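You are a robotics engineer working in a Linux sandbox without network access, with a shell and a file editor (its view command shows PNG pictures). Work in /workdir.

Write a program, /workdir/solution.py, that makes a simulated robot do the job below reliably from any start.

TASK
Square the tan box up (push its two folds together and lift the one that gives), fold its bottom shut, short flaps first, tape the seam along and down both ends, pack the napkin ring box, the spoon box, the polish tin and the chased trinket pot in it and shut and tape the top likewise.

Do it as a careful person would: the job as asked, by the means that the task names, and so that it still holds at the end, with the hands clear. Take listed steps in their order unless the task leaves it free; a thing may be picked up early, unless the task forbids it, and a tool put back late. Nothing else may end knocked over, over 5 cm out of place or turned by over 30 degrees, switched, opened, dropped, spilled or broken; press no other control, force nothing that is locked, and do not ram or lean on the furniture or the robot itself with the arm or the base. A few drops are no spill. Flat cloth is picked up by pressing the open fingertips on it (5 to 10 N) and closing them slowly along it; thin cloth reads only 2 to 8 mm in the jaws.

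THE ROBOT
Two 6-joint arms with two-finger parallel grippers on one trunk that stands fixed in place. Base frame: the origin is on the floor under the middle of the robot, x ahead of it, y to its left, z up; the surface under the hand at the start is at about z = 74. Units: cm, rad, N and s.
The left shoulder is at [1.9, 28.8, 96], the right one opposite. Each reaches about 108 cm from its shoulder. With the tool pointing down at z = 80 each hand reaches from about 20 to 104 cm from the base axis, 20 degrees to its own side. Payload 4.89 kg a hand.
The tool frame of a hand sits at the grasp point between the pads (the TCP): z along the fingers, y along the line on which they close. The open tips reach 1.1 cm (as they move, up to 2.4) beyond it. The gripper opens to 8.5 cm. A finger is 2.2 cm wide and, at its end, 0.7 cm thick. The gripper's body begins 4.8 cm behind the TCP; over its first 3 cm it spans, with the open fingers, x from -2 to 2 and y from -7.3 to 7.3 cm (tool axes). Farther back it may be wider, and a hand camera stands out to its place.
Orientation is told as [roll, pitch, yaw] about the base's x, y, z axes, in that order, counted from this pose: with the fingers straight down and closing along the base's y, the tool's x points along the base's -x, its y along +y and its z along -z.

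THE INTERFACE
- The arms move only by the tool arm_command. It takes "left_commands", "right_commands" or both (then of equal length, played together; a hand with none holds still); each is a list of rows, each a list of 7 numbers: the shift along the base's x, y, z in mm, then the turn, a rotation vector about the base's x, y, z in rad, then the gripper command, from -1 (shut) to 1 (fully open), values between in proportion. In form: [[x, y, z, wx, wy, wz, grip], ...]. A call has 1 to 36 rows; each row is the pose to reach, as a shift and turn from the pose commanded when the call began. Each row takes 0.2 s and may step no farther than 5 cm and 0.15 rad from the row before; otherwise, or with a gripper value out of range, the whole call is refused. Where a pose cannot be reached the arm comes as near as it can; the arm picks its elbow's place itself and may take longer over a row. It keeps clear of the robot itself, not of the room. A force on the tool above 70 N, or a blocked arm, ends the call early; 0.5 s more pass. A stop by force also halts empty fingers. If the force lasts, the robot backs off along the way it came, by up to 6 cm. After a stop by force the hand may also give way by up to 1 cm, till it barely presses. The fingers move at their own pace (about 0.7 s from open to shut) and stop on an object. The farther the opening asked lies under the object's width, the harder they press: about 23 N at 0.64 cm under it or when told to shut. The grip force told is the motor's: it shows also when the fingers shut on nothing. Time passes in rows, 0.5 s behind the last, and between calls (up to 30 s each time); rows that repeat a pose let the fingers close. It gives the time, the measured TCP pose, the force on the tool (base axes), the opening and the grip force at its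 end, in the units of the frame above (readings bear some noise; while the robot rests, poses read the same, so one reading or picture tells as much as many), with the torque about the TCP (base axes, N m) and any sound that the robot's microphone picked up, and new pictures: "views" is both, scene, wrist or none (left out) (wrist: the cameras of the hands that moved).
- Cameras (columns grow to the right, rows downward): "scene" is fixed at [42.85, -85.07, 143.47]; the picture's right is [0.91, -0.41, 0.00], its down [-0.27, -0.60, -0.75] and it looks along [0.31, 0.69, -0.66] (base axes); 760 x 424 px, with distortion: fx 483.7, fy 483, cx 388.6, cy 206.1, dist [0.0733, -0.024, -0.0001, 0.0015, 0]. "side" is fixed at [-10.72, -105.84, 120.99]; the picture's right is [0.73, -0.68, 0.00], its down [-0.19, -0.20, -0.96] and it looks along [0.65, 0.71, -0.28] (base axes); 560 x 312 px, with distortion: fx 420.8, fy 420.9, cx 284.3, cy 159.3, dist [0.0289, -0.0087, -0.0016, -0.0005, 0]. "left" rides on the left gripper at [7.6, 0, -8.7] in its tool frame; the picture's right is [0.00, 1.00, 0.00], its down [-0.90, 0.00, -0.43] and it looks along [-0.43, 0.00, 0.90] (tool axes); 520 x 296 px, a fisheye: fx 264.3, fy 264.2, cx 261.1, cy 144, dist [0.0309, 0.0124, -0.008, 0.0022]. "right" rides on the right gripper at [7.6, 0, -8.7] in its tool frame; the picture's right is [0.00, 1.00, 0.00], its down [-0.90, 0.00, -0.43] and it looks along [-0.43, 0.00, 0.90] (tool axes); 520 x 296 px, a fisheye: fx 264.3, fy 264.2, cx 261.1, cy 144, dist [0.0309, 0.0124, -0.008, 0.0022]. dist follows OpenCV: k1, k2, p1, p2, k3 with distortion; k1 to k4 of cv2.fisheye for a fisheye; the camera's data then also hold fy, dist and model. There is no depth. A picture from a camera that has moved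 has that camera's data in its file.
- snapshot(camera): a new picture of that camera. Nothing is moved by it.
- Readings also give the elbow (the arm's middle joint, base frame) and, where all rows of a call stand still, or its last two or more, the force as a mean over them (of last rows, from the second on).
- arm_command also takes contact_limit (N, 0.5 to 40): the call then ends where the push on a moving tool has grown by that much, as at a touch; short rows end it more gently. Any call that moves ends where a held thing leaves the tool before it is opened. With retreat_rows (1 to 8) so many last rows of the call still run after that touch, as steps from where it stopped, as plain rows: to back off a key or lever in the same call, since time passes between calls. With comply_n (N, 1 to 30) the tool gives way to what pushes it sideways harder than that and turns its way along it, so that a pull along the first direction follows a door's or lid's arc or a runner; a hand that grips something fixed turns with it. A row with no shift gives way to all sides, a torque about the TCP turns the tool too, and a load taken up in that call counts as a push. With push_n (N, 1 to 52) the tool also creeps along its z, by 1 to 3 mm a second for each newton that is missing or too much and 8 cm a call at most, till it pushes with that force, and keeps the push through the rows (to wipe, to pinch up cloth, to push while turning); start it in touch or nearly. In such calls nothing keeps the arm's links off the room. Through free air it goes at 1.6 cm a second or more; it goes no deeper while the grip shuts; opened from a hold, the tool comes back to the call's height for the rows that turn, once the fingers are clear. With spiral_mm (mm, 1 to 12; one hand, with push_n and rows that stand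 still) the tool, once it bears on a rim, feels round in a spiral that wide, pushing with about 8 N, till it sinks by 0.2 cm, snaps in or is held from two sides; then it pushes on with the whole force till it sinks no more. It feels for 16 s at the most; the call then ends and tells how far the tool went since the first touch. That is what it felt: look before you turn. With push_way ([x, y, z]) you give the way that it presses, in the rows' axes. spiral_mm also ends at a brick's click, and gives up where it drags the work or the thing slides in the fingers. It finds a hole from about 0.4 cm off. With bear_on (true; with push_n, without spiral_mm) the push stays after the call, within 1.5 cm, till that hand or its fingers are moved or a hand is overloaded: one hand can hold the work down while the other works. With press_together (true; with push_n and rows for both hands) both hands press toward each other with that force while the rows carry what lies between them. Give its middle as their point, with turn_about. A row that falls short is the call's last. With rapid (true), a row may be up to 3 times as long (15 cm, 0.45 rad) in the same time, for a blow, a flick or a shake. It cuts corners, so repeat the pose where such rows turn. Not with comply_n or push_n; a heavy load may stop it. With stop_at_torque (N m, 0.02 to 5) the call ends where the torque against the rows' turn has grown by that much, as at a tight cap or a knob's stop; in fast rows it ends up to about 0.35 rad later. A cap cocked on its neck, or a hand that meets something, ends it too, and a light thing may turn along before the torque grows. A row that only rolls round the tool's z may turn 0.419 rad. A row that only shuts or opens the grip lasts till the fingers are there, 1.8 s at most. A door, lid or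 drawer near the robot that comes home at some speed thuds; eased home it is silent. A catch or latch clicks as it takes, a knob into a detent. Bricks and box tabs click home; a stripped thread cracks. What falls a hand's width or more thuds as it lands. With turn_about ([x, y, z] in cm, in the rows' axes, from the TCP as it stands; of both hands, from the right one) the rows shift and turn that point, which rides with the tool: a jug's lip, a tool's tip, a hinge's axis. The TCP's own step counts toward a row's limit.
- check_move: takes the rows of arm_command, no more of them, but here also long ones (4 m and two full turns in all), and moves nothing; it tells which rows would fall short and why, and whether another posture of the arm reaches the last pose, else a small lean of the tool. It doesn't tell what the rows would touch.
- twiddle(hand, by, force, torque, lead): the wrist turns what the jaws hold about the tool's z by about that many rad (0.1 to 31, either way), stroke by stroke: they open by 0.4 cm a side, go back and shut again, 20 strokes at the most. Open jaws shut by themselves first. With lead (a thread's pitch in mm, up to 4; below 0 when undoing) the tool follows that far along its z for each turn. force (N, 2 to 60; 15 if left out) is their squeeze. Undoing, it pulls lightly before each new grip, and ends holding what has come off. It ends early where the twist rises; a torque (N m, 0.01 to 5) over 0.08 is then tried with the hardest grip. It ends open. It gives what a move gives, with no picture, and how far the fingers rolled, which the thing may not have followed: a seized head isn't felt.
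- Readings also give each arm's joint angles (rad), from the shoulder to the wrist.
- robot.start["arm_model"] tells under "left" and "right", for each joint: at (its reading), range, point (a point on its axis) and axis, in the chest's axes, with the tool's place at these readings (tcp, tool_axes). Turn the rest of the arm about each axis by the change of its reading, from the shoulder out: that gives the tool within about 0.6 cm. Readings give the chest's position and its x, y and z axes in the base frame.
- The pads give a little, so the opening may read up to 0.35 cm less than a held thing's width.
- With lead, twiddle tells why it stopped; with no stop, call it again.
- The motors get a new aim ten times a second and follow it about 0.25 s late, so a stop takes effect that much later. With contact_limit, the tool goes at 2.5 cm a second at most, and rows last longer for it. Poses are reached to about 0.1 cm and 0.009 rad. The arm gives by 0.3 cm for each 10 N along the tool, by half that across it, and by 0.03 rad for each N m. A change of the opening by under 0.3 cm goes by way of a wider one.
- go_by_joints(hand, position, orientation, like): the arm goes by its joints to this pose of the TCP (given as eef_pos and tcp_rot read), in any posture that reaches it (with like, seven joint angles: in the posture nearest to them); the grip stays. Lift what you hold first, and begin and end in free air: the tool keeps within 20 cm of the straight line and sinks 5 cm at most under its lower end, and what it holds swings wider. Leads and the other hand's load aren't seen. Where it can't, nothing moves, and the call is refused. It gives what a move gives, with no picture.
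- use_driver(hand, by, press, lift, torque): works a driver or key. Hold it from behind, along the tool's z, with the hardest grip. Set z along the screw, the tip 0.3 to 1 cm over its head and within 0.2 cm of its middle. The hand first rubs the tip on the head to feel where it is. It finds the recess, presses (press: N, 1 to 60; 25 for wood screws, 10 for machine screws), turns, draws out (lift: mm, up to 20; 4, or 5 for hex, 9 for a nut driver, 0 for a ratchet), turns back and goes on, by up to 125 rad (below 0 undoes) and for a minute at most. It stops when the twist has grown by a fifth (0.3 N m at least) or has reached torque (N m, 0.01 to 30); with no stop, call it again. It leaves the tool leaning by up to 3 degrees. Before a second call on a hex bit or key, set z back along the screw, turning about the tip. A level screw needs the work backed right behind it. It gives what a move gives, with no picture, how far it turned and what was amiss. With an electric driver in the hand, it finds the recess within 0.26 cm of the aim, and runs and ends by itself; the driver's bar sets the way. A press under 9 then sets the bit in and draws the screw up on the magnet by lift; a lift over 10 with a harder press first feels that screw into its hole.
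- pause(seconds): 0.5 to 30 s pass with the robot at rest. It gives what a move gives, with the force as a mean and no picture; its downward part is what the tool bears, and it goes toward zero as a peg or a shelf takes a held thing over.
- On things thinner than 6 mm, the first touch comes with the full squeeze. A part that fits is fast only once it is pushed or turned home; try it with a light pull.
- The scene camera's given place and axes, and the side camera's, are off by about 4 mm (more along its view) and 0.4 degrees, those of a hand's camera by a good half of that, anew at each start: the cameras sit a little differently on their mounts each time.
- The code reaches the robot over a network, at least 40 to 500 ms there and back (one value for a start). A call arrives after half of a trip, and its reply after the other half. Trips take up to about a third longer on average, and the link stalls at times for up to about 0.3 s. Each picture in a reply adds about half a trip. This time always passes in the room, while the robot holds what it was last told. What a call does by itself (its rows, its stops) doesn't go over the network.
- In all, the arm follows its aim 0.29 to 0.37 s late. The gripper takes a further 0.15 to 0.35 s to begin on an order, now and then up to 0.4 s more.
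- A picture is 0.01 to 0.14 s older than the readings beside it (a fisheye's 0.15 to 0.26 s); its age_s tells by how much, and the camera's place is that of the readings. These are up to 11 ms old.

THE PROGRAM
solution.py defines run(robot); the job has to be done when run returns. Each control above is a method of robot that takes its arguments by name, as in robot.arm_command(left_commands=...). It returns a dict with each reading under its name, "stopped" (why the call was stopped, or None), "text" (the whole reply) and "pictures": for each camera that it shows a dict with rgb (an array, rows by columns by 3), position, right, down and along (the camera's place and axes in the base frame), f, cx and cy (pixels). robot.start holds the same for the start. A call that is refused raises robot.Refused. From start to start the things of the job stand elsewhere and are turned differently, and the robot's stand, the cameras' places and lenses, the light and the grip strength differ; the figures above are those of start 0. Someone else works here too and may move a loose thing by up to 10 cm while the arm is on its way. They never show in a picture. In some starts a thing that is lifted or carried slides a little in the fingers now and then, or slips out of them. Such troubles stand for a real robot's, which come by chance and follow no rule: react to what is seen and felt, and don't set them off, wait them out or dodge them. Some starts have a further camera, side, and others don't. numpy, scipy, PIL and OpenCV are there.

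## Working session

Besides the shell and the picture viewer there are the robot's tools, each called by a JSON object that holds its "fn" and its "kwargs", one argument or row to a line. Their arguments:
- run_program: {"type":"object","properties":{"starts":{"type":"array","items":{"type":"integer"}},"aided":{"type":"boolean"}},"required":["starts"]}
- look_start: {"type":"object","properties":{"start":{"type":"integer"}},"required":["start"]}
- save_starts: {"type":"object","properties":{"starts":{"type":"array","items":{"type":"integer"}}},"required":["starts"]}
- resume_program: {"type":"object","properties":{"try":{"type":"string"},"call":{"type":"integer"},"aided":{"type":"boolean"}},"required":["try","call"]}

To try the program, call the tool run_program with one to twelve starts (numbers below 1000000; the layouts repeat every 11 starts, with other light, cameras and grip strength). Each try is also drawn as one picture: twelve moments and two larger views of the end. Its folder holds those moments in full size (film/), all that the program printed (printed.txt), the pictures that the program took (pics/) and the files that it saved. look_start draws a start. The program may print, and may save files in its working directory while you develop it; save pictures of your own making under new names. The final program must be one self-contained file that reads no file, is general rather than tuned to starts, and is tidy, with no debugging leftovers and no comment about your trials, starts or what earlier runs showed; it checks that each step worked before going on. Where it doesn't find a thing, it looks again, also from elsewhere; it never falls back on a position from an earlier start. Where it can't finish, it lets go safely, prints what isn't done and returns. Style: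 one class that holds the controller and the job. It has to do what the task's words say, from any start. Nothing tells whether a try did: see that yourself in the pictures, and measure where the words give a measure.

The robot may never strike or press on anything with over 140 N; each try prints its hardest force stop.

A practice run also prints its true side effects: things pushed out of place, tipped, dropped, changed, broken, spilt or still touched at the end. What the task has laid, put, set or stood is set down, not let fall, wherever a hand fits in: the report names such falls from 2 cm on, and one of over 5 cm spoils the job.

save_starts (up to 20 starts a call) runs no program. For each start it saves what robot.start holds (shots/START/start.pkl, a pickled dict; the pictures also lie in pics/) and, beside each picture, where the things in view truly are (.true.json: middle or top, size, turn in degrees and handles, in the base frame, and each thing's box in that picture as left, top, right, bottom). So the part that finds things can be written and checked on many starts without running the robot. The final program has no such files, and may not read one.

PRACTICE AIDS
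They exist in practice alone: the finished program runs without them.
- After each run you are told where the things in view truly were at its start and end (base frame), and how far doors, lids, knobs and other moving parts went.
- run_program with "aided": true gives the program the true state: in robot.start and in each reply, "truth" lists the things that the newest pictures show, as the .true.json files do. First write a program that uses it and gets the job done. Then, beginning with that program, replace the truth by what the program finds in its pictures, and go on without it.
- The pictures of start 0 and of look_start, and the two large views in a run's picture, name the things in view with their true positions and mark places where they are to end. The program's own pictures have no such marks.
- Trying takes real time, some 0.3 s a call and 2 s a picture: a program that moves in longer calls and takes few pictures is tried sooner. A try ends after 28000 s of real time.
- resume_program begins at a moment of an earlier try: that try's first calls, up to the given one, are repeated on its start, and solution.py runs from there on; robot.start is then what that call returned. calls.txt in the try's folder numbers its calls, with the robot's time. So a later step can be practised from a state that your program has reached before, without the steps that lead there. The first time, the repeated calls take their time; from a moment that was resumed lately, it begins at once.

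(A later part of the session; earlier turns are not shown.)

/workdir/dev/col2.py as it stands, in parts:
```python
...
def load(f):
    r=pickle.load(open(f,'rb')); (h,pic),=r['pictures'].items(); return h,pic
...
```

{"fn": "run_program", "kwargs": {
  "starts": [4,5,6,7,8,0],
  "aided": true
}}

```text
start 4: the program ran to its end; ended at 921 s after 343 calls; force stops 0; side effects: none; picture: runs/041_start4/film.png
truly, at the start (base frame, cm): tan box middle [82.6, -3.9, 74.2], turned -107.0 degrees; napkin ring box middle [77.7, 18.2, 76.2], turned -89.0 degrees; tan box inside top [77.9, -2.5, 81.8], turned -107.0 degrees; spoon box middle [65.4, 17.3, 75.3], turned 19.0 degrees; polish tin middle [65.0, 3.7, 75.5], turned -10.0 degrees; chased trinket pot middle [71.6, 30.6, 75.9], turned 97.0 degrees; tan box back bottom flap middle [69.3, -15.5, 75.1], turned to 0.0 degrees (shut 90.0, open 0.0); tan box right bottom flap middle [68.6, -19.0, 74.4], turned to -0.0 degrees (shut 90.0, open 0.0); tan box back wall middle [78.3, -18.3, 75.1], turned to 178.0 degrees (shut 90.0, open 0.0); tan box right wall middle [77.2, -21.7, 74.4], turned to 2.0 degrees (shut 90.0, open 0.0); tan box front bottom flap middle [73.7, -1.2, 74.2], turned to 0.0 degrees (shut 90.0, open 0.0); tan box left bottom flap middle [75.1, 2.0, 74.8], turned to 0.0 degrees (shut 90.0, open 0.0); tan box right top flap middle [85.8, -24.3, 74.4], turned to -0.0 degrees (shut 90.0, open 0.0); tan box back top flap middle [87.2, -21.0, 75.1], turned to 0.0 degrees (shut 90.0, open 0.0); tan box left wall middle [83.7, -0.6, 74.8], turned to 2.0 degrees (shut 90.0, open 0.0); tan box front top flap middle [91.6, -6.7, 74.2], turned to 0.0 degrees (shut 90.0, open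 0.0)
truly, at the end (base frame, cm): tan box middle [77.6, -5.1, 79.7], turned -37.0 degrees; napkin ring box middle [70.9, -13.5, 76.9], turned 141.0 degrees; tan box inside top [73.0, -11.3, 74.8], turned -37.0 degrees; spoon box middle [77.3, -10.1, 76.0], turned -41.0 degrees; polish tin middle [69.2, -5.3, 76.2], turned 147.0 degrees; chased trinket pot middle [77.5, -18.3, 76.6], turned 61.0 degrees; tan box left top flap middle [67.2, -6.8, 84.9], turned to 90.0 degrees (shut 90.0, open 0.0); tan box right top flap middle [78.9, -15.7, 84.9], turned to 90.0 degrees (shut 90.0, open 0.0); tan box left wall middle [64.1, -4.6, 79.7], turned to 89.6 degrees (shut 90.0, open 0.0); tan box front top flap middle [75.3, -8.2, 85.3], turned to 90.3 degrees (shut 90.0, open 0.0); tan box back top flap middle [70.7, -14.4, 85.3], turned to 90.1 degrees (shut 90.0, open 0.0); tan box right wall middle [82.0, -18.0, 79.7], turned to 89.6 degrees (shut 90.0, open 0.0); tan box back wall middle [68.4, -17.4, 79.7], turned to 90.4 degrees (shut 90.0, open 0.0); tan box left bottom flap middle [67.2, -6.8, 74.5], turned to 89.7 degrees (shut 90.0, open 0.0); blue tape gun middle [82.2, -52.5, 76.9], turned 15.0 degrees; tan box right bottom flap middle [78.9, -15.7, 74.5], turned to 89.7 degrees (shut 90.0, open 0.0)
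truly, parts that move: tan box back bottom flap turns from 90 (shut) to 0 (open) degrees: 0 at the start, 0 to 90.6 on the way, 90 at the end; tan box right bottom flap turns from 90 (shut) to 0 (open) degrees: -0 at the start, -0 to 156.7 on the way, 89.7 at the end; tan box back wall turns from 90 (shut) to 0 (open) degrees: 178 at the start, 45 to 178 on the way, 90.4 at the end; tan box right wall turns from 90 (shut) to 0 (open) degrees: 2 at the start, 2 to 135 on the way, 89.6 at the end; tan box front bottom flap turns from 90 (shut) to 0 (open) degrees: 0 at the start, -0.1 to 90.6 on the way, 90 at the end; tan box left bottom flap turns from 90 (shut) to 0 (open) degrees: 0 at the start, 0 to 143.1 on the way, 89.7 at the end; tan box right top flap turns from 90 (shut) to 0 (open) degrees: -0 at the start, -0 to 146.4 on the way, 90 at the end; tan box back top flap turns from 90 (shut) to 0 (open) degrees: 0 at the start, 0 to 90.3 on the way, 90.1 at the end
The box is packed, and taped at the bottom and the top.

start 5: the program ran to its end; ended at 904 s after 370 calls; force stops 0; side effects: none; picture: runs/041_start5/film.png
truly, at the start (base frame, cm): tan box middle [73.5, -18.4, 74.2], turned -36.0 degrees; napkin ring box middle [94.5, 5.4, 76.2], turned 108.0 degrees; tan box inside top [70.6, -22.4, 81.8], turned -36.0 degrees; spoon box middle [79.8, 11.0, 75.3], turned -86.0 degrees; polish tin middle [61.4, -1.9, 75.5], turned 3.0 degrees; chased trinket pot middle [71.0, 13.1, 75.9], turned 80.0 degrees; tan box front bottom flap middle [68.0, -26.0, 74.2], turned to 0.0 degrees (shut 90.0, open 0.0); tan box back bottom flap middle [80.1, -34.8, 75.1], turned to 0.0 degrees (shut 90.0, open 0.0); tan box left bottom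 flap middle [65.4, -23.6, 74.8], turned to 0.0 degrees (shut 90.0, open 0.0); tan box right bottom flap middle [83.2, -36.5, 74.4], turned to -0.0 degrees (shut 90.0, open 0.0); blue tape gun middle [86.5, -51.8, 76.9], turned 19.0 degrees; tan box back wall middle [85.7, -27.2, 75.1], turned to 178.0 degrees (shut 90.0, open 0.0); tan box left wall middle [70.7, -16.3, 74.8], turned to 2.0 degrees (shut 90.0, open 0.0); tan box right wall middle [88.5, -29.3, 74.4], turned to 2.0 degrees (shut 90.0, open 0.0); tan box left top flap middle [76.0, -9.0, 74.8], turned to 0.0 degrees (shut 90.0, open 0.0)
truly, at the end (base frame, cm): tan box middle [77.7, -4.8, 79.7], turned -38.0 degrees; napkin ring box middle [69.3, -13.5, 76.9], turned 143.0 degrees; tan box inside top [73.0, -10.8, 74.8], turned -38.0 degrees; spoon box middle [76.6, -10.2, 76.0], turned -38.0 degrees; polish tin middle [68.0, -4.8, 76.2], turned 145.0 degrees; chased trinket pot middle [77.1, -18.2, 76.6], turned 61.0 degrees; tan box left top flap middle [67.2, -6.3, 84.9], turned to 90.0 degrees (shut 90.0, open 0.0); tan box right top flap middle [78.8, -15.4, 84.9], turned to 90.0 degrees (shut 90.0, open 0.0); tan box left wall middle [64.2, -4.0, 79.7], turned to 89.6 degrees (shut 90.0, open 0.0); tan box front top flap middle [75.4, -7.8, 85.3], turned to 90.3 degrees (shut 90.0, open 0.0); tan box back top flap middle [70.7, -13.9, 85.3], turned to 90.2 degrees (shut 90.0, open 0.0); tan box right wall middle [81.8, -17.7, 79.7], turned to 89.6 degrees (shut 90.0, open 0.0); tan box back wall middle [68.3, -16.9, 79.7], turned to 90.4 degrees (shut 90.0, open 0.0); tan box left bottom flap middle [67.2, -6.3, 74.5], turned to 89.7 degrees (shut 90.0, open 0.0); blue tape gun middle [86.4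, -51.7, 76.9], turned 19.0 degrees; tan box front bottom flap middle [75.4, -7.8, 74.2], turned to 90.0 degrees (shut 90.0, open 0.0)
truly, parts that move: tan box front bottom flap turns from 90 (shut) to 0 (open) degrees: 0 at the start, -0.1 to 90.7 on the way, 90 at the end; tan box back bottom flap turns from 90 (shut) to 0 (open) degrees: 0 at the start, 0 to 90.6 on the way, 90 at the end; tan box left bottom flap turns from 90 (shut) to 0 (open) degrees: 0 at the start, 0 to 158.9 on the way, 89.7 at the end; tan box right bottom flap turns from 90 (shut) to 0 (open) degrees: -0 at the start, -0 to 141.8 on the way, 89.7 at the end; tan box back wall turns from 90 (shut) to 0 (open) degrees: 178 at the start, 45 to 178 on the way, 90.4 at the end; tan box left wall turns from 90 (shut) to 0 (open) degrees: 2 at the start, 2 to 135 on the way, 89.6 at the end; tan box right wall turns from 90 (shut) to 0 (open) degrees: 2 at the start, 2 to 135 on the way, 89.6 at the end; tan box left top flap turns from 90 (shut) to 0 (open) degrees: 0 at the start, 0 to 139 on the way, 90 at the end
The box is packed, and taped at the bottom and the top.

start 6: the program ran to its end; ended at 1035 s after 355 calls; force stops 0; side effects: none; picture: runs/041_start6/film.png
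truly, at the start (base frame, cm): tan box middle [79.0, -7.2, 74.2], turned -78.0 degrees; napkin ring box middle [100.4, 13.7, 76.2], turned 139.0 degrees; tan box inside top [74.2, -8.2, 81.8], turned -78.0 degrees; spoon box middle [81.7, 13.2, 75.3], turned -80.0 degrees; polish tin middle [71.9, 16.9, 75.5], turned 34.0 degrees; chased trinket pot middle [63.8, 26.3, 75.9], turned 91.0 degrees; tan box back bottom flap middle [72.9, -23.8, 75.1], turned to 0.0 degrees (shut 90.0, open 0.0); tan box right bottom flap middle [74.0, -27.2, 74.4], turned to -0.0 degrees (shut 90.0, open 0.0); tan box back wall middle [82.1, -21.9, 75.1], turned to 178.0 degrees (shut 90.0, open 0.0); blue tape gun middle [81.8, -40.9, 76.9], turned 17.0 degrees; tan box front bottom flap middle [69.8, -9.1, 74.2], turned to 0.0 degrees (shut 90.0, open 0.0); tan box left bottom flap middle [69.5, -5.6, 74.8], turned to 0.0 degrees (shut 90.0, open 0.0); tan box back top flap middle [91.3, -19.9, 75.1], turned to 0.0 degrees (shut 90.0, open 0.0); tan box left wall middle [78.3, -3.8, 74.8], turned to 2.0 degrees (shut 90.0, open 0.0); tan box front top flap middle [88.2, -5.3, 74.2], turned to 0.0 degrees (shut 90.0, open 0.0); tan box left top flap middle [87.1, -1.9, 74.8], turned to 0.0 degrees (shut 90.0, open 0.0)
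truly, at the end (base frame, cm): tan box middle [77.9, -0.6, 79.7], turned -37.0 degrees; napkin ring box middle [70.0, -9.2, 76.9], turned 143.0 degrees; tan box inside top [73.3, -6.7, 74.8], turned -37.0 degrees; spoon box middle [77.1, -5.8, 76.0], turned -41.0 degrees; polish tin middle [69.0, -0.7, 76.2], turned 176.0 degrees; chased trinket pot middle [77.1, -13.4, 76.6], turned 54.0 degrees; tan box left top flap middle [67.1, -2.3, 84.9], turned to 90.0 degrees (shut 90.0, open 0.0); tan box right top flap middle [79.0, -10.9, 84.9], turned to 90.0 degrees (shut 90.0, open 0.0); tan box left wall middle [64.1, 0.1, 79.7], turned to 91.8 degrees (shut 90.0, open 0.0); tan box back top flap middle [70.6, -9.5, 85.3], turned to 90.1 degrees (shut 90.0, open 0.0); tan box front top flap middle [75.6, -3.7, 85.3], turned to 90.3 degrees (shut 90.0, open 0.0); tan box right wall middle [82.0, -13.3, 79.7], turned to 91.8 degrees (shut 90.0, open 0.0); blue tape gun middle [81.4, -41.2, 76.9], turned 16.0 degrees; tan box back wall middle [68.3, -12.6, 79.7], turned to 88.2 degrees (shut 90.0, open 0.0); tan box left bottom flap middle [67.1, -2.3, 74.5], turned to 89.7 degrees (shut 90.0, open 0.0); tan box right bottom flap middle [79.0, -10.9, 74.5], turned to 89.7 degrees (shut 90.0, open 0.0)
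truly, parts that move: tan box back bottom flap turns from 90 (shut) to 0 (open) degrees: 0 at the start, 0 to 90.4 on the way, 90 at the end; tan box right bottom flap turns from 90 (shut) to 0 (open) degrees: -0 at the start, -0 to 151.6 on the way, 89.7 at the end; tan box back wall turns from 90 (shut) to 0 (open) degrees: 178 at the start, 45 to 178 on the way, 88.2 at the end; tan box front bottom flap turns from 90 (shut) to 0 (open) degrees: 0 at the start, -0.1 to 90.4 on the way, 90 at the end; tan box left bottom flap turns from 90 (shut) to 0 (open) degrees: 0 at the start, 0 to 149.6 on the way, 89.7 at the end; tan box back top flap turns from 90 (shut) to 0 (open) degrees: 0 at the start, 0 to 90.3 on the way, 90.1 at the end; tan box left wall turns from 90 (shut) to 0 (open) degrees: 2 at the start, 2 to 135 on the way, 91.8 at the end; tan box front top flap turns from 90 (shut) to 0 (open) degrees: 0 at the start, -0.4 to 90.3 on the way, 90.3 at the end
The box is packed, and taped at the bottom and the top.

start 7: the program ran to its end; ended at 962 s after 370 calls; force stops 0; side effects: none; picture: runs/041_start7/film.png
truly, at the start (base frame, cm): tan box middle [76.5, -2.5, 74.2], turned -90.0 degrees; napkin ring box middle [79.1, 32.4, 76.2], turned 133.0 degrees; tan box inside top [71.5, -2.5, 81.8], turned -90.0 degrees; spoon box middle [65.6, 31.2, 75.3], turned 130.0 degrees; polish tin middle [75.6, 16.8, 75.5], turned 123.0 degrees; chased trinket pot middle [95.1, 10.9, 75.9], turned -151.0 degrees; tan box right bottom flap middle [67.5, -21.0, 74.4], turned to -0.0 degrees (shut 90.0, open 0.0); tan box back bottom flap middle [67.1, -17.5, 75.1], turned to 0.0 degrees (shut 90.0, open 0.0); tan box right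 wall middle [76.5, -21.0, 74.4], turned to 2.0 degrees (shut 90.0, open 0.0); tan box back wall middle [76.5, -17.5, 75.1], turned to 178.0 degrees (shut 90.0, open 0.0); tan box right top flap middle [85.5, -21.0, 74.4], turned to -0.0 degrees (shut 90.0, open 0.0); blue tape gun middle [78.9, -43.6, 76.9], turned 10.0 degrees; tan box back top flap middle [85.9, -17.5, 75.1], turned to 0.0 degrees (shut 90.0, open 0.0); tan box front bottom flap middle [67.1, -2.5, 74.2], turned to 0.0 degrees (shut 90.0, open 0.0); tan box left bottom flap middle [67.5, 1.0, 74.8], turned to 0.0 degrees (shut 90.0, open 0.0); tan box left wall middle [76.5, 1.0, 74.8], turned to 2.0 degrees (shut 90.0, open 0.0)
truly, at the end (base frame, cm): tan box middle [77.9, -3.5, 79.7], turned -39.0 degrees; napkin ring box middle [69.6, -12.2, 76.9], turned -38.0 degrees; tan box inside top [73.1, -9.5, 74.8], turned -39.0 degrees; spoon box middle [76.8, -8.7, 76.0], turned 139.0 degrees; polish tin middle [68.5, -3.4, 76.2], turned -82.0 degrees; chased trinket pot middle [77.6, -17.1, 76.6], turned -173.0 degrees; tan box left top flap middle [67.4, -4.9, 84.9], turned to 90.5 degrees (shut 90.0, open 0.0); tan box right top flap middle [78.9, -14.1, 84.9], turned to 90.3 degrees (shut 90.0, open 0.0); tan box left wall middle [64.4, -2.6, 79.7], turned to 89.3 degrees (shut 90.0, open 0.0); tan box front top flap middle [75.5, -6.4, 85.3], turned to 90.3 degrees (shut 90.0, open 0.0); tan box back top flap middle [70.8, -12.6, 85.3], turned to 90.2 degrees (shut 90.0, open 0.0); tan box right wall middle [81.9, -16.5, 79.7], turned to 89.3 degrees (shut 90.0, open 0.0); blue tape gun middle [84.7, -42.5, 76.9], turned 9.0 degrees; tan box back wall middle [68.4, -15.6, 79.7], turned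 to 90.7 degrees (shut 90.0, open 0.0); tan box left bottom flap middle [67.4, -4.9, 74.5], turned to 89.7 degrees (shut 90.0, open 0.0); tan box right bottom flap middle [78.9, -14.1, 74.5], turned to 89.7 degrees (shut 90.0, open 0.0)
truly, parts that move: tan box right bottom flap turns from 90 (shut) to 0 (open) degrees: -0 at the start, -0 to 143.6 on the way, 89.7 at the end; tan box back bottom flap turns from 90 (shut) to 0 (open) degrees: 0 at the start, 0 to 90.6 on the way, 90 at the end; tan box right wall turns from 90 (shut) to 0 (open) degrees: 2 at the start, 2 to 135 on the way, 89.3 at the end; tan box back wall turns from 90 (shut) to 0 (open) degrees: 178 at the start, 45 to 178 on the way, 90.7 at the end; tan box right top flap turns from 90 (shut) to 0 (open) degrees: -0 at the start, -0 to 146.7 on the way, 90.3 at the end; tan box back top flap turns from 90 (shut) to 0 (open) degrees: 0 at the start, 0 to 90.4 on the way, 90.2 at the end; tan box front bottom flap turns from 90 (shut) to 0 (open) degrees: 0 at the start, -0.1 to 90.6 on the way, 90 at the end; tan box left bottom flap turns from 90 (shut) to 0 (open) degrees: 0 at the start, 0 to 159 on the way, 89.7 at the end
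Trying again, because the chased trinket pot slipped out of the fingers.
Trying again, because the napkin ring box slipped out of the fingers.
The box is packed, and taped at the bottom and the top.

start 8: the program ran to its end; ended at 965 s after 405 calls; force stops 0; side effects: none; picture: runs/041_start8/film.png
truly, at the start (base frame, cm): tan box middle [75.8, -21.1, 74.2], turned -94.0 degrees; napkin ring box middle [102.1, -3.0, 76.2], turned -158.0 degrees; tan box inside top [70.9, -20.7, 81.8], turned -94.0 degrees; spoon box middle [88.2, 7.2, 75.3], turned 161.0 degrees; polish tin middle [71.3, 4.8, 75.5], turned -92.0 degrees; chased trinket pot middle [85.9, -3.5, 75.9], turned 14.0 degrees; tan box back bottom flap middle [65.3, -35.3, 75.1], turned to 0.0 degrees (shut 90.0, open 0.0); tan box right bottom flap middle [65.5, -38.8, 74.4], turned to -0.0 degrees (shut 90.0, open 0.0); tan box back wall middle [74.7, -36.0, 75.1], turned to 178.0 degrees (shut 90.0, open 0.0); tan box right wall middle [74.4, -39.5, 74.4], turned to 2.0 degrees (shut 90.0, open 0.0); tan box right top flap middle [83.4, -40.2, 74.4], turned to -0.0 degrees (shut 90.0, open 0.0); tan box back top flap middle [84.0, -36.7, 75.1], turned to 0.0 degrees (shut 90.0, open 0.0); tan box front bottom flap middle [66.4, -20.4, 74.2], turned to 0.0 degrees (shut 90.0, open 0.0); tan box left bottom flap middle [67.1, -16.9, 74.8], turned to 0.0 degrees (shut 90.0, open 0.0); tan box left wall middle [76.1, -17.6, 74.8], turned to 2.0 degrees (shut 90.0, open 0.0); tan box front top flap middle [85.2, -21.8, 74.2], turned to 0.0 degrees (shut 90.0, open 0.0)
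truly, at the end (base frame, cm): tan box middle [78.9, -4.7, 79.7], turned -38.0 degrees; napkin ring box middle [70.8, -13.1, 76.9], turned 141.0 degrees; tan box inside top [74.2, -10.7, 74.8], turned -38.0 degrees; spoon box middle [77.6, -10.0, 76.0], turned 137.0 degrees; polish tin middle [69.8, -4.9, 76.2], turned 62.0 degrees; chased trinket pot middle [77.3, -17.6, 76.6], turned 5.0 degrees; tan box left top flap middle [68.3, -6.2, 84.9], turned to 90.0 degrees (shut 90.0, open 0.0); tan box right top flap middle [79.9, -15.3, 84.9], turned to 90.0 degrees (shut 90.0, open 0.0); tan box left wall middle [65.3, -3.8, 79.7], turned to 90.0 degrees (shut 90.0, open 0.0); tan box front top flap middle [76.5, -7.7, 85.3], turned to 90.3 degrees (shut 90.0, open 0.0); tan box back top flap middle [71.7, -13.8, 85.3], turned to 90.2 degrees (shut 90.0, open 0.0); tan box right wall middle [82.9, -17.7, 79.7], turned to 90.0 degrees (shut 90.0, open 0.0); tan box back wall middle [69.4, -16.8, 79.7], turned to 90.0 degrees (shut 90.0, open 0.0); tan box left bottom flap middle [68.3, -6.2, 74.5], turned to 89.7 degrees (shut 90.0, open 0.0); leaflet middle [107.4, -34.2, 87.3], turned -88.0 degrees; tan box right bottom flap middle [79.9, -15.3, 74.5], turned to 89.7 degrees (shut 90.0, open 0.0)
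truly, parts that move: tan box back bottom flap turns from 90 (shut) to 0 (open) degrees: 0 at the start, 0 to 90.6 on the way, 90 at the end; tan box right bottom flap turns from 90 (shut) to 0 (open) degrees: -0 at the start, -0 to 146.1 on the way, 89.7 at the end; tan box back wall turns from 90 (shut) to 0 (open) degrees: 178 at the start, 45 to 178 on the way, 90 at the end; tan box right wall turns from 90 (shut) to 0 (open) degrees: 2 at the start, 2 to 135 on the way, 90 at the end; tan box right top flap turns from 90 (shut) to 0 (open) degrees: -0 at the start, -0 to 142.8 on the way, 90 at the end; tan box back top flap turns from 90 (shut) to 0 (open) degrees: 0 at the start, 0 to 90.3 on the way, 90.2 at the end; tan box front bottom flap turns from 90 (shut) to 0 (open) degrees: 0 at the start, -1.7 to 90.6 on the way, 90 at the end; tan box left bottom flap turns from 90 (shut) to 0 (open) degrees: 0 at the start, 0 to 158.9 on the way, 89.7 at the end
Trying again, because the chased trinket pot slipped out of the fingers.
Trying again, because the spoon box slipped out of the fingers.
The box is packed, and taped at the bottom and the top.

start 0: the program ran to its end; ended at 1000 s after 394 calls; force stops 0; side effects: none; picture: runs/041_start0/film.png
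truly, at the start (base frame, cm): tan box middle [86.0, -28.5, 74.2], turned -118.0 degrees; napkin ring box middle [66.2, -5.4, 76.2], turned 68.0 degrees; tan box inside top [81.6, -26.2, 81.8], turned -118.0 degrees; spoon box middle [86.0, -3.7, 75.3], turned -119.0 degrees; polish tin middle [73.1, 17.5, 75.5], turned 70.0 degrees; chased trinket pot middle [85.9, 13.8, 75.9], turned -24.0 degrees; tan box back bottom flap middle [70.7, -37.3, 75.1], turned to 0.0 degrees (shut 90.0, open 0.0); tan box right bottom flap middle [69.3, -40.6, 74.4], turned to -0.0 degrees (shut 90.0, open 0.0); tan box back wall middle [78.9, -41.8, 75.1], turned to 178.0 degrees (shut 90.0, open 0.0); tan box front bottom flap middle [77.7, -24.1, 74.2], turned to 0.0 degrees (shut 90.0, open 0.0); tan box right wall middle [77.3, -44.9, 74.4], turned to 2.0 degrees (shut 90.0, open 0.0); tan box left bottom flap middle [79.7, -21.2, 74.8], turned to 0.0 degrees (shut 90.0, open 0.0); tan box left wall middle [87.6, -25.4, 74.8], turned to 2.0 degrees (shut 90.0, open 0.0); tan box back top flap middle [87.2, -46.2, 75.1], turned to 0.0 degrees (shut 90.0, open 0.0); tan box right top flap middle [85.2, -49.1, 74.4], turned to -0.0 degrees (shut 90.0, open 0.0); tan box front top flap middle [94.3, -32.9, 74.2], turned to 0.0 degrees (shut 90.0, open 0.0)
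truly, at the end (base frame, cm): tan box middle [78.0, -5.1, 79.7], turned -38.0 degrees; napkin ring box middle [69.8, -13.6, 76.9], turned 142.0 degrees; tan box inside top [73.2, -11.1, 74.8], turned -38.0 degrees; spoon box middle [77.2, -9.9, 76.0], turned 139.0 degrees; polish tin middle [69.2, -5.0, 76.2], turned -157.0 degrees; chased trinket pot middle [77.4, -17.9, 76.6], turned -70.0 degrees; tan box left top flap middle [67.5, -6.6, 84.9], turned to 90.4 degrees (shut 90.0, open 0.0); tan box right top flap middle [79.0, -15.7, 84.9], turned to 90.0 degrees (shut 90.0, open 0.0); tan box left wall middle [64.5, -4.2, 79.7], turned to 89.9 degrees (shut 90.0, open 0.0); tan box front top flap middle [75.6, -8.1, 85.3], turned to 90.3 degrees (shut 90.0, open 0.0); tan box back top flap middle [70.8, -14.2, 85.3], turned to 90.1 degrees (shut 90.0, open 0.0); tan box right wall middle [82.0, -18.1, 79.7], turned to 89.9 degrees (shut 90.0, open 0.0); tan box back wall middle [68.5, -17.2, 79.7], turned to 90.1 degrees (shut 90.0, open 0.0); tan box left bottom flap middle [67.5, -6.6, 74.5], turned to 89.7 degrees (shut 90.0, open 0.0); tan box right bottom flap middle [79.0, -15.7, 74.5], turned to 89.7 degrees (shut 90.0, open 0.0); tan box front bottom flap middle [75.6, -8.1, 74.2], turned to 90.0 degrees (shut 90.0, open 0.0)
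truly, parts that move: tan box back bottom flap turns from 90 (shut) to 0 (open) degrees: 0 at the start, 0 to 90.5 on the way, 90 at the end; tan box right bottom flap turns from 90 (shut) to 0 (open) degrees: -0 at the start, -0 to 154.1 on the way, 89.7 at the end; tan box back wall turns from 90 (shut) to 0 (open) degrees: 178 at the start, 45 to 178 on the way, 90.1 at the end; tan box front bottom flap turns from 90 (shut) to 0 (open) degrees: 0 at the start, -0.1 to 90.5 on the way, 90 at the end; tan box right wall turns from 90 (shut) to 0 (open) degrees: 2 at the start, 2 to 135 on the way, 89.9 at the end; tan box left bottom flap turns from 90 (shut) to 0 (open) degrees: 0 at the start, 0 to 145.5 on the way, 89.7 at the end; tan box left wall turns from 90 (shut) to 0 (open) degrees: 2 at the start, 2 to 135 on the way, 89.9 at the end; tan box back top flap turns from 90 (shut) to 0 (open) degrees: 0 at the start, 0 to 90.3 on the way, 90.1 at the end
Trying again, because the polish tin slipped out of the fingers.
Trying again, because the tape gun slipped out of the fingers.
The box is packed, and taped at the bottom and the top.
```

```bash
cd /workdir && cat dev/sum.py && python3 dev/sum.py 041 | cut -c1-230
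```

```text
"""anomalies in the logs of some runs"""
import sys,re,glob,numpy as np
for pat in sys.argv[1:]:
  for d in sorted(glob.glob(f'/workdir/runs/{pat}*')):
    L=open(d+'/log.txt').read().split('\n'); out=[]; last=''
    steps=[(int(m[1]),int(m[2])) for l in L if (m:=re.match(r'=== step (\d+).*call (\d+)',l))]
    for l in L:
        if m:=re.match(r'(\d+) \[',l): last=m[1]
        if m:=re.match(r'   SEE (.*?) \[(.*?)\] c=(\S+)(?: TRUE \[(.*?)\] ?(\S*) ?(\S*))?',l):
            p=np.array(m[2].split(),float); c=float(m[3]); e=0
            if m[4]: e=np.hypot(*(p[:2]-np.array(m[4].replace(',',' ').split(),float)[:2]))
            if c<{'tan box':.88,'leaflet':.5}.get(m[1],.6) or 14>e>(1.5 if int(last)<4 else 1) or e>16: out.append(f'{last} SEE {m[1][:6]} {p.round(1)[:4]} c={c} err={e:.1f} '+(f'tilt {m[6]}' if m[1]!='tan box' else ''))
        elif '!!!' in l or 'False' in l: out.append(l[:120])
        elif re.match(r'\d',l):
            F=[np.linalg.norm(np.array(f.split(),float)) for f in re.findall(r'F\[(.*?)\]',l)]
            t=re.sub(r'heard: (rip(, )?)+|heard: snap','',l)
            if max(F,default=0)>(45 if 'open_carton' in l else 33) or re.search('heard|leant|short by|blocked|left the tool',t) or 'stopped' in t and 'set_down' not in t: out.append(re.sub(r'the force on the tool changed.*','TOUCH',re.sub(r' +',' ',l))[:170])
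    print(d[14:],'steps',' '.join(f'{a}:{c-b}' for (a,b),(_,c) in zip(steps,steps[1:]+[(0,int(last))])))
    for o in out: print('    ',o)
041_start0 steps 0:3 1:39 2:13 3:11 4:14 5:10 6:9 7:10 8:9 9:57 10:10 11:7 12:10 13:16 13:18 14:18 15:19 16:18 17:9 18:10 19:9 20:73
     209 [514] pack/travel l [ 72.9 17.8 100.2] F[1 0 0] g0.0 stopped in row 9 (left hand): the held thing left the tool; the commanded pose is now the measured one
     !!! TROUBLE the polish tin slipped out of the fingers
     215 SEE polish [ 45. -95.   0.] c=0.0 err=111.2 tilt 0
     368 [936] tape/return_gun/put_gun_back/carry_gun r [ 85.6 -70.7 82.6] F[0 0 0] g0.0 stopped in row 7 (right hand): the held thing left the tool; the commanded pose is now
041_start4 steps 0:3 1:20 2:13 3:11 4:13 5:10 6:9 7:10 8:9 9:59 10:10 11:7 12:10 13:18 14:18 15:18 16:18 17:9 18:10 19:9 20:57
041_start5 steps 0:3 1:40 2:25 3:11 4:13 5:11 6:9 7:10 8:9 9:58 10:10 11:7 12:10 13:18 14:18 15:18 16:18 17:9 18:10 19:9 20:52
041_start6 steps 0:3 1:30 2:13 3:11 4:12 5:10 6:9 7:10 8:9 9:60 10:10 11:7 12:10 13:18 14:18 15:18 16:18 17:9 18:11 19:9 20:58
041_start7 steps 0:3 1:10 2:14 3:11 4:12 5:10 6:9 7:10 8:9 9:56 10:10 11:8 12:10 13:18 14:16 14:18 15:18 16:15 16:28 17:9 18:10 19:9 20:55
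     197 [512] pack/travel l [ 89.6 5.9 101.8] F[0 0 0] g0.0 heard: thud stopped in row 11 (left hand): the held thing left the tool; the commanded pose is now the measured on
     !!! TROUBLE the chased trinket pot slipped out of the fingers
     203 SEE chased [74.6  2.5  0. ] c=0.0 err=23.7 tilt 0
     205 SEE chased [96.1  9.4  0. ] c=0.87 err=1.1 tilt 0
     249 [644] pack/travel l [ 74. 3.8 102. ] F[0 0 0] g0.0 heard: thud stopped in row 23 (left hand): the held thing left the tool; the commanded pose is now the measured one
     !!! TROUBLE the napkin ring box slipped out of the fingers
     254 SEE napkin [ 45. -95.   0.] c=0.0 err=110.2 tilt 0
     362 [945] tape/return_gun/put_gun_back r [ 73.9 -46. 78.7] F[1 0 2] g2.2 stopped in row 3 (right hand): TOUCH
041_start8 steps 0:3 1:58 1:10 2:14 3:11 4:13 5:10 6:9 7:10 8:9 9:57 10:10 11:7 12:10 13:18 14:18 15:16 15:18 16:19 17:9 18:10 19:9 20:55
     25 [54] clear_bench/park/pick/slide l [101. -4. 80.8] F[0 0 1] g0.0 stopped in row 26 (left hand): TOUCH
     57 [118] clear_bench/park/put_aside/travel l [84.5 2.8 84.1] F[ 0 -1 0] g0.0 stopped in row 8 (left hand): the held thing left the tool; the commanded pose is now the mea
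     !!! TROUBLE the chased trinket pot slipped out of the fingers
     60 SEE chased [85.2 -6.8  0. ] c=0.94 err=1.0 tilt 0
     274 [643] pack/travel l [76.6 27.8 82.4] F[ 1 2 -1] g0.0 stopped in row 3 (left hand): the held thing left the tool; the commanded pose is now the measured one
     !!! TROUBLE the spoon box slipped out of the fingers
     280 SEE spoon  [ 45. -95.   0.] c=0.0 err=126.7 tilt 0
     282 SEE spoon  [ 76.   27.  -20.2] c=0.9 err=1.0 tilt 0
     397 [950] tape/return_gun/put_gun_back r [ 80.8 -69.3 77.6] F[ 0 1 -2] g2.2 stopped in row 4 (right hand): TOUCH
```

View /workdir/runs/041_start0/film.png

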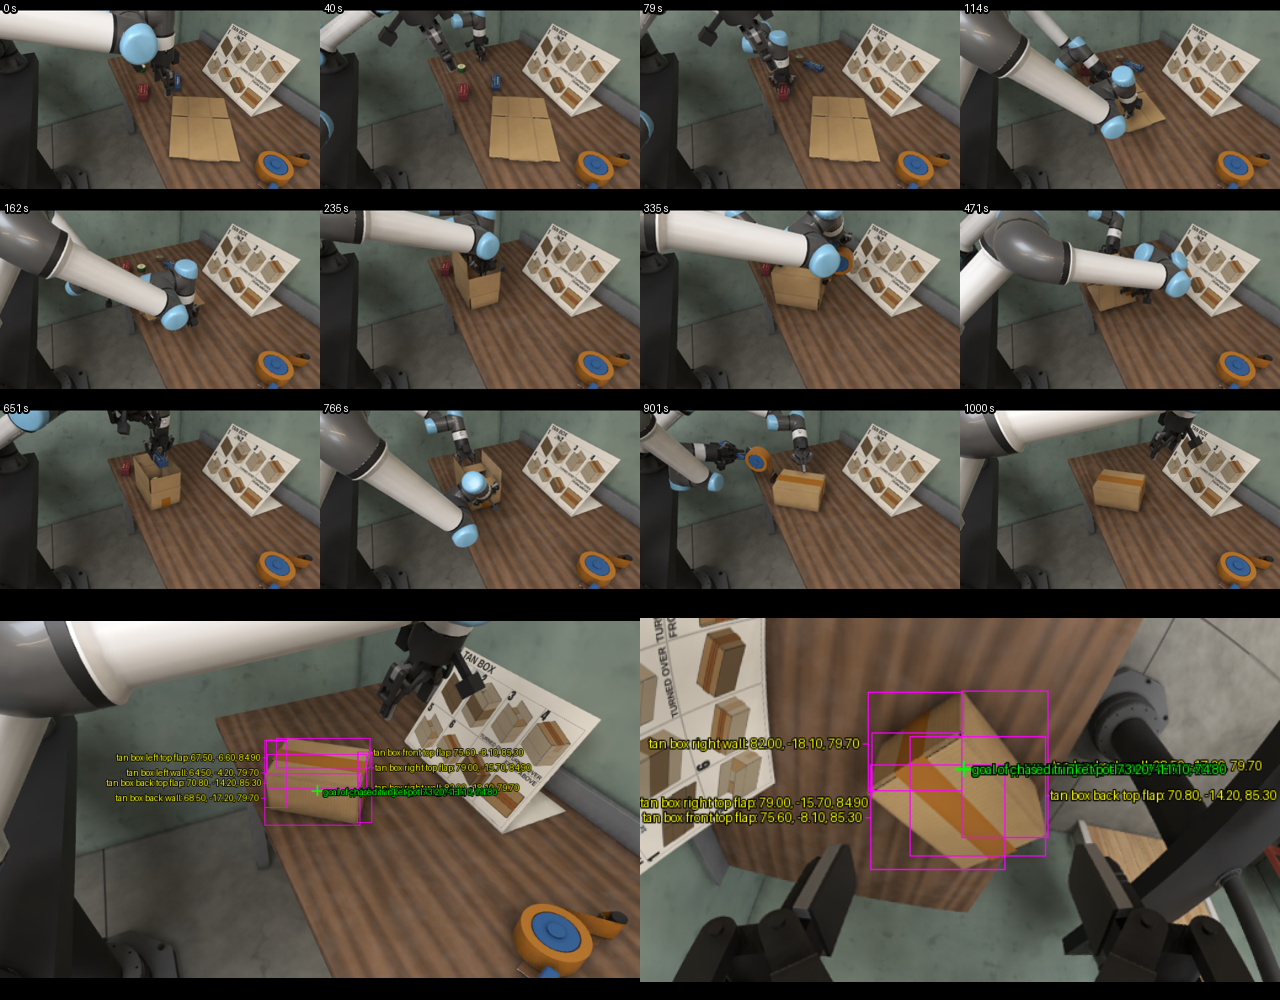

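```bash
cd /workdir && grep -h "tape gun\|GRIP" runs/041_start7/log.txt | cut -c1-200; echo; grep -h "tape gun\|GRIP" runs/041_start0/log.txt | cut -c1-200; cat dev/mont.py; cat dev/off.py
cat > dev/tapes.py <<'E'
import sys,glob,pickle,cv2,numpy as np
rows=[]
for pat in sys.argv[1:]:
  for d in sorted(glob.glob(f'/workdir/runs/{pat}*')):
    ims=[]
    for f in sorted(glob.glob(d+'/v*.pkl')):
        p=pickle.load(open(f,'rb'))
        if 'check_tape' in p['where']:
            h=f.split('_')[-1][:-4]; im=np.uint8(p['r']['pictures'][h]['rgb'])[...,::-1]
            im=cv2.resize(im[20:260,110:410],(400,320),interpolation=cv2.INTER_CUBIC); cv2.putText(im,d[-10:]+f[-14:-4],(3,14),0,.5,(255,255,255),1); ims.append(im)
    ims=(ims+[np.zeros((320,400,3),np.uint8)]*4)[:4]; rows.append(np.hstack(ims))
cv2.imwrite('/tmp/t.png',np.vstack(rows))
E
python3 dev/tapes.py 041
```

```text
   SEE tape gun [ 69.83 -46.7    9.1 ] c=0.84 
   SEE tape gun [ 70.12 -47.1    9.6 ] c=0.97 TRUE [70.0, -46.9, 76.9] 10.0 0
   GRIP [ 4.33  0.21  0.01 44.  ] [-0.01 -0.    0.16] [9.33 1.73 0.16] True
   GRIP [ 4.1   0.3   0.01 46.29] [-0.2  -0.05  0.25] [9.2  1.76 0.14] True
   SEE tape gun [ 69.83 -46.99   9.23] c=0.97 TRUE [69.7, -46.8, 76.9] 10.0 0
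   GRIP [ 4.4   0.14  0.15 44.  ] [ 0.01 -0.03 -0.03] [ 9.32  1.79 -0.01] True
   GRIP [ 4.11  0.28  0.15 48.23] [-0.16 -0.    0.14] [9.16 1.72 0.01] True

   SEE tape gun [ 82.02 -71.93  19.64] c=0.83 
   SEE tape gun [ 81.79 -71.91  20.96] c=0.94 TRUE [81.8, -71.8, 76.9] 21.0 0
   GRIP [ 4.31  0.13  0.65 44.  ] [-0.07 -0.09 -0.12] [ 9.22  1.82 -0.07] True
   GRIP [ 4.21 -0.03  0.65 44.86] [-0.17 -0.09 -0.12] [ 9.13  1.71 -0.08] True
   SEE tape gun [ 81.95 -72.04  19.68] c=0.94 TRUE [82.0, -71.9, 76.9] 20.0 0
   GRIP [ 4.07  0.09  0.67 44.  ] [-0.16 -0.05  0.01] [ 9.22  1.78 -0.01] True
   GRIP [ 3.81 -0.03  0.67 47.45] [-0.33  0.03  0.19] [8.99 1.76 0.02] True
   SEE tape gun [ 80.93 -73.7   11.95] c=0.81 
   SEE tape gun [ 80.54 -73.65  12.89] c=0.94 TRUE [80.7, -73.5, 76.9] 14.0 0
   GRIP [ 3.88  0.09  0.7  44.  ] [-0.13 -0.02 -0.04] [ 9.2   1.74 -0.05] True
import sys, cv2, numpy as np
def mont(files, out, cols=3, w=None, labels=None):
    ims=[cv2.imread(f) if isinstance(f,str) else f for f in files]
    w=w or ims[0].shape[1]
    ims=[cv2.resize(i,(w,int(i.shape[0]*w/i.shape[1])),interpolation=cv2.INTER_CUBIC) for i in ims]
    h=max(i.shape[0] for i in ims)
    rows=(len(ims)+cols-1)//cols
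    M=np.zeros((rows*h,cols*w,3),np.uint8)
    for k,i in enumerate(ims):
        r,c=divmod(k,cols); M[r*h:r*h+i.shape[0],c*w:c*w+w]=i
        l=labels[k] if labels else (files[k][-28:] if isinstance(files[k],str) else str(k))
        cv2.putText(M,l,(c*w+3,r*h+12),0,0.4,(0,255,255),1)
    cv2.imwrite(out,M)
if __name__=='__main__':
    mont(sys.argv[4:],sys.argv[1],int(sys.argv[2]),int(sys.argv[3]))
import sys,pickle,glob; sys.path[:0]=['/workdir/dev']
G={}; exec(open('/workdir/src/a_head.py').read()+open('/workdir/src/b_job.py').read(),G); globals().update({k:v for k,v in G.items() if k[0]!='_'})
np.set_printoptions(precision=2,suppress=True,linewidth=200)
def load(*fs):
    """a Packer with the state at some saved views, the views, their images and the truth"""
    j=Packer.__new__(Packer); j.wood={}; j.place={}; j.shape={}; V=[]; I=[]; T={}; P={}
    j.measured=lambda h:P[h]
    for f in fs:
        f=glob.glob('/workdir/runs/'+f+'*.pkl')[0]; d=pickle.load(open(f,'rb')); h=f[:-4].split('_')[-1]
        j.robot=type('R',(),{'snapshot':staticmethod(lambda camera:d['r'])}); P[h]=Pose(*d['pose']); j.wood[h]=d['wood']; j.rim=d['rim']; j.packed=d['packed']
        V.append(j.view(h)); I.append(np.uint8(straightened(d['r']['pictures'][h])[0][...,::-1]).copy()); T.update({t['name']:t for t in d['r'].get('truth') or []})
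    for n,p in d['place'].items(): j.note(n,p)
    return j,V,I,T
def draw(im,v,parts,col=(0,255,255)): cv2.drawContours(im,cv2.findContours(outline(v,parts),cv2.RETR_LIST,cv2.CHAIN_APPROX_NONE)[0],-1,col,1)
```

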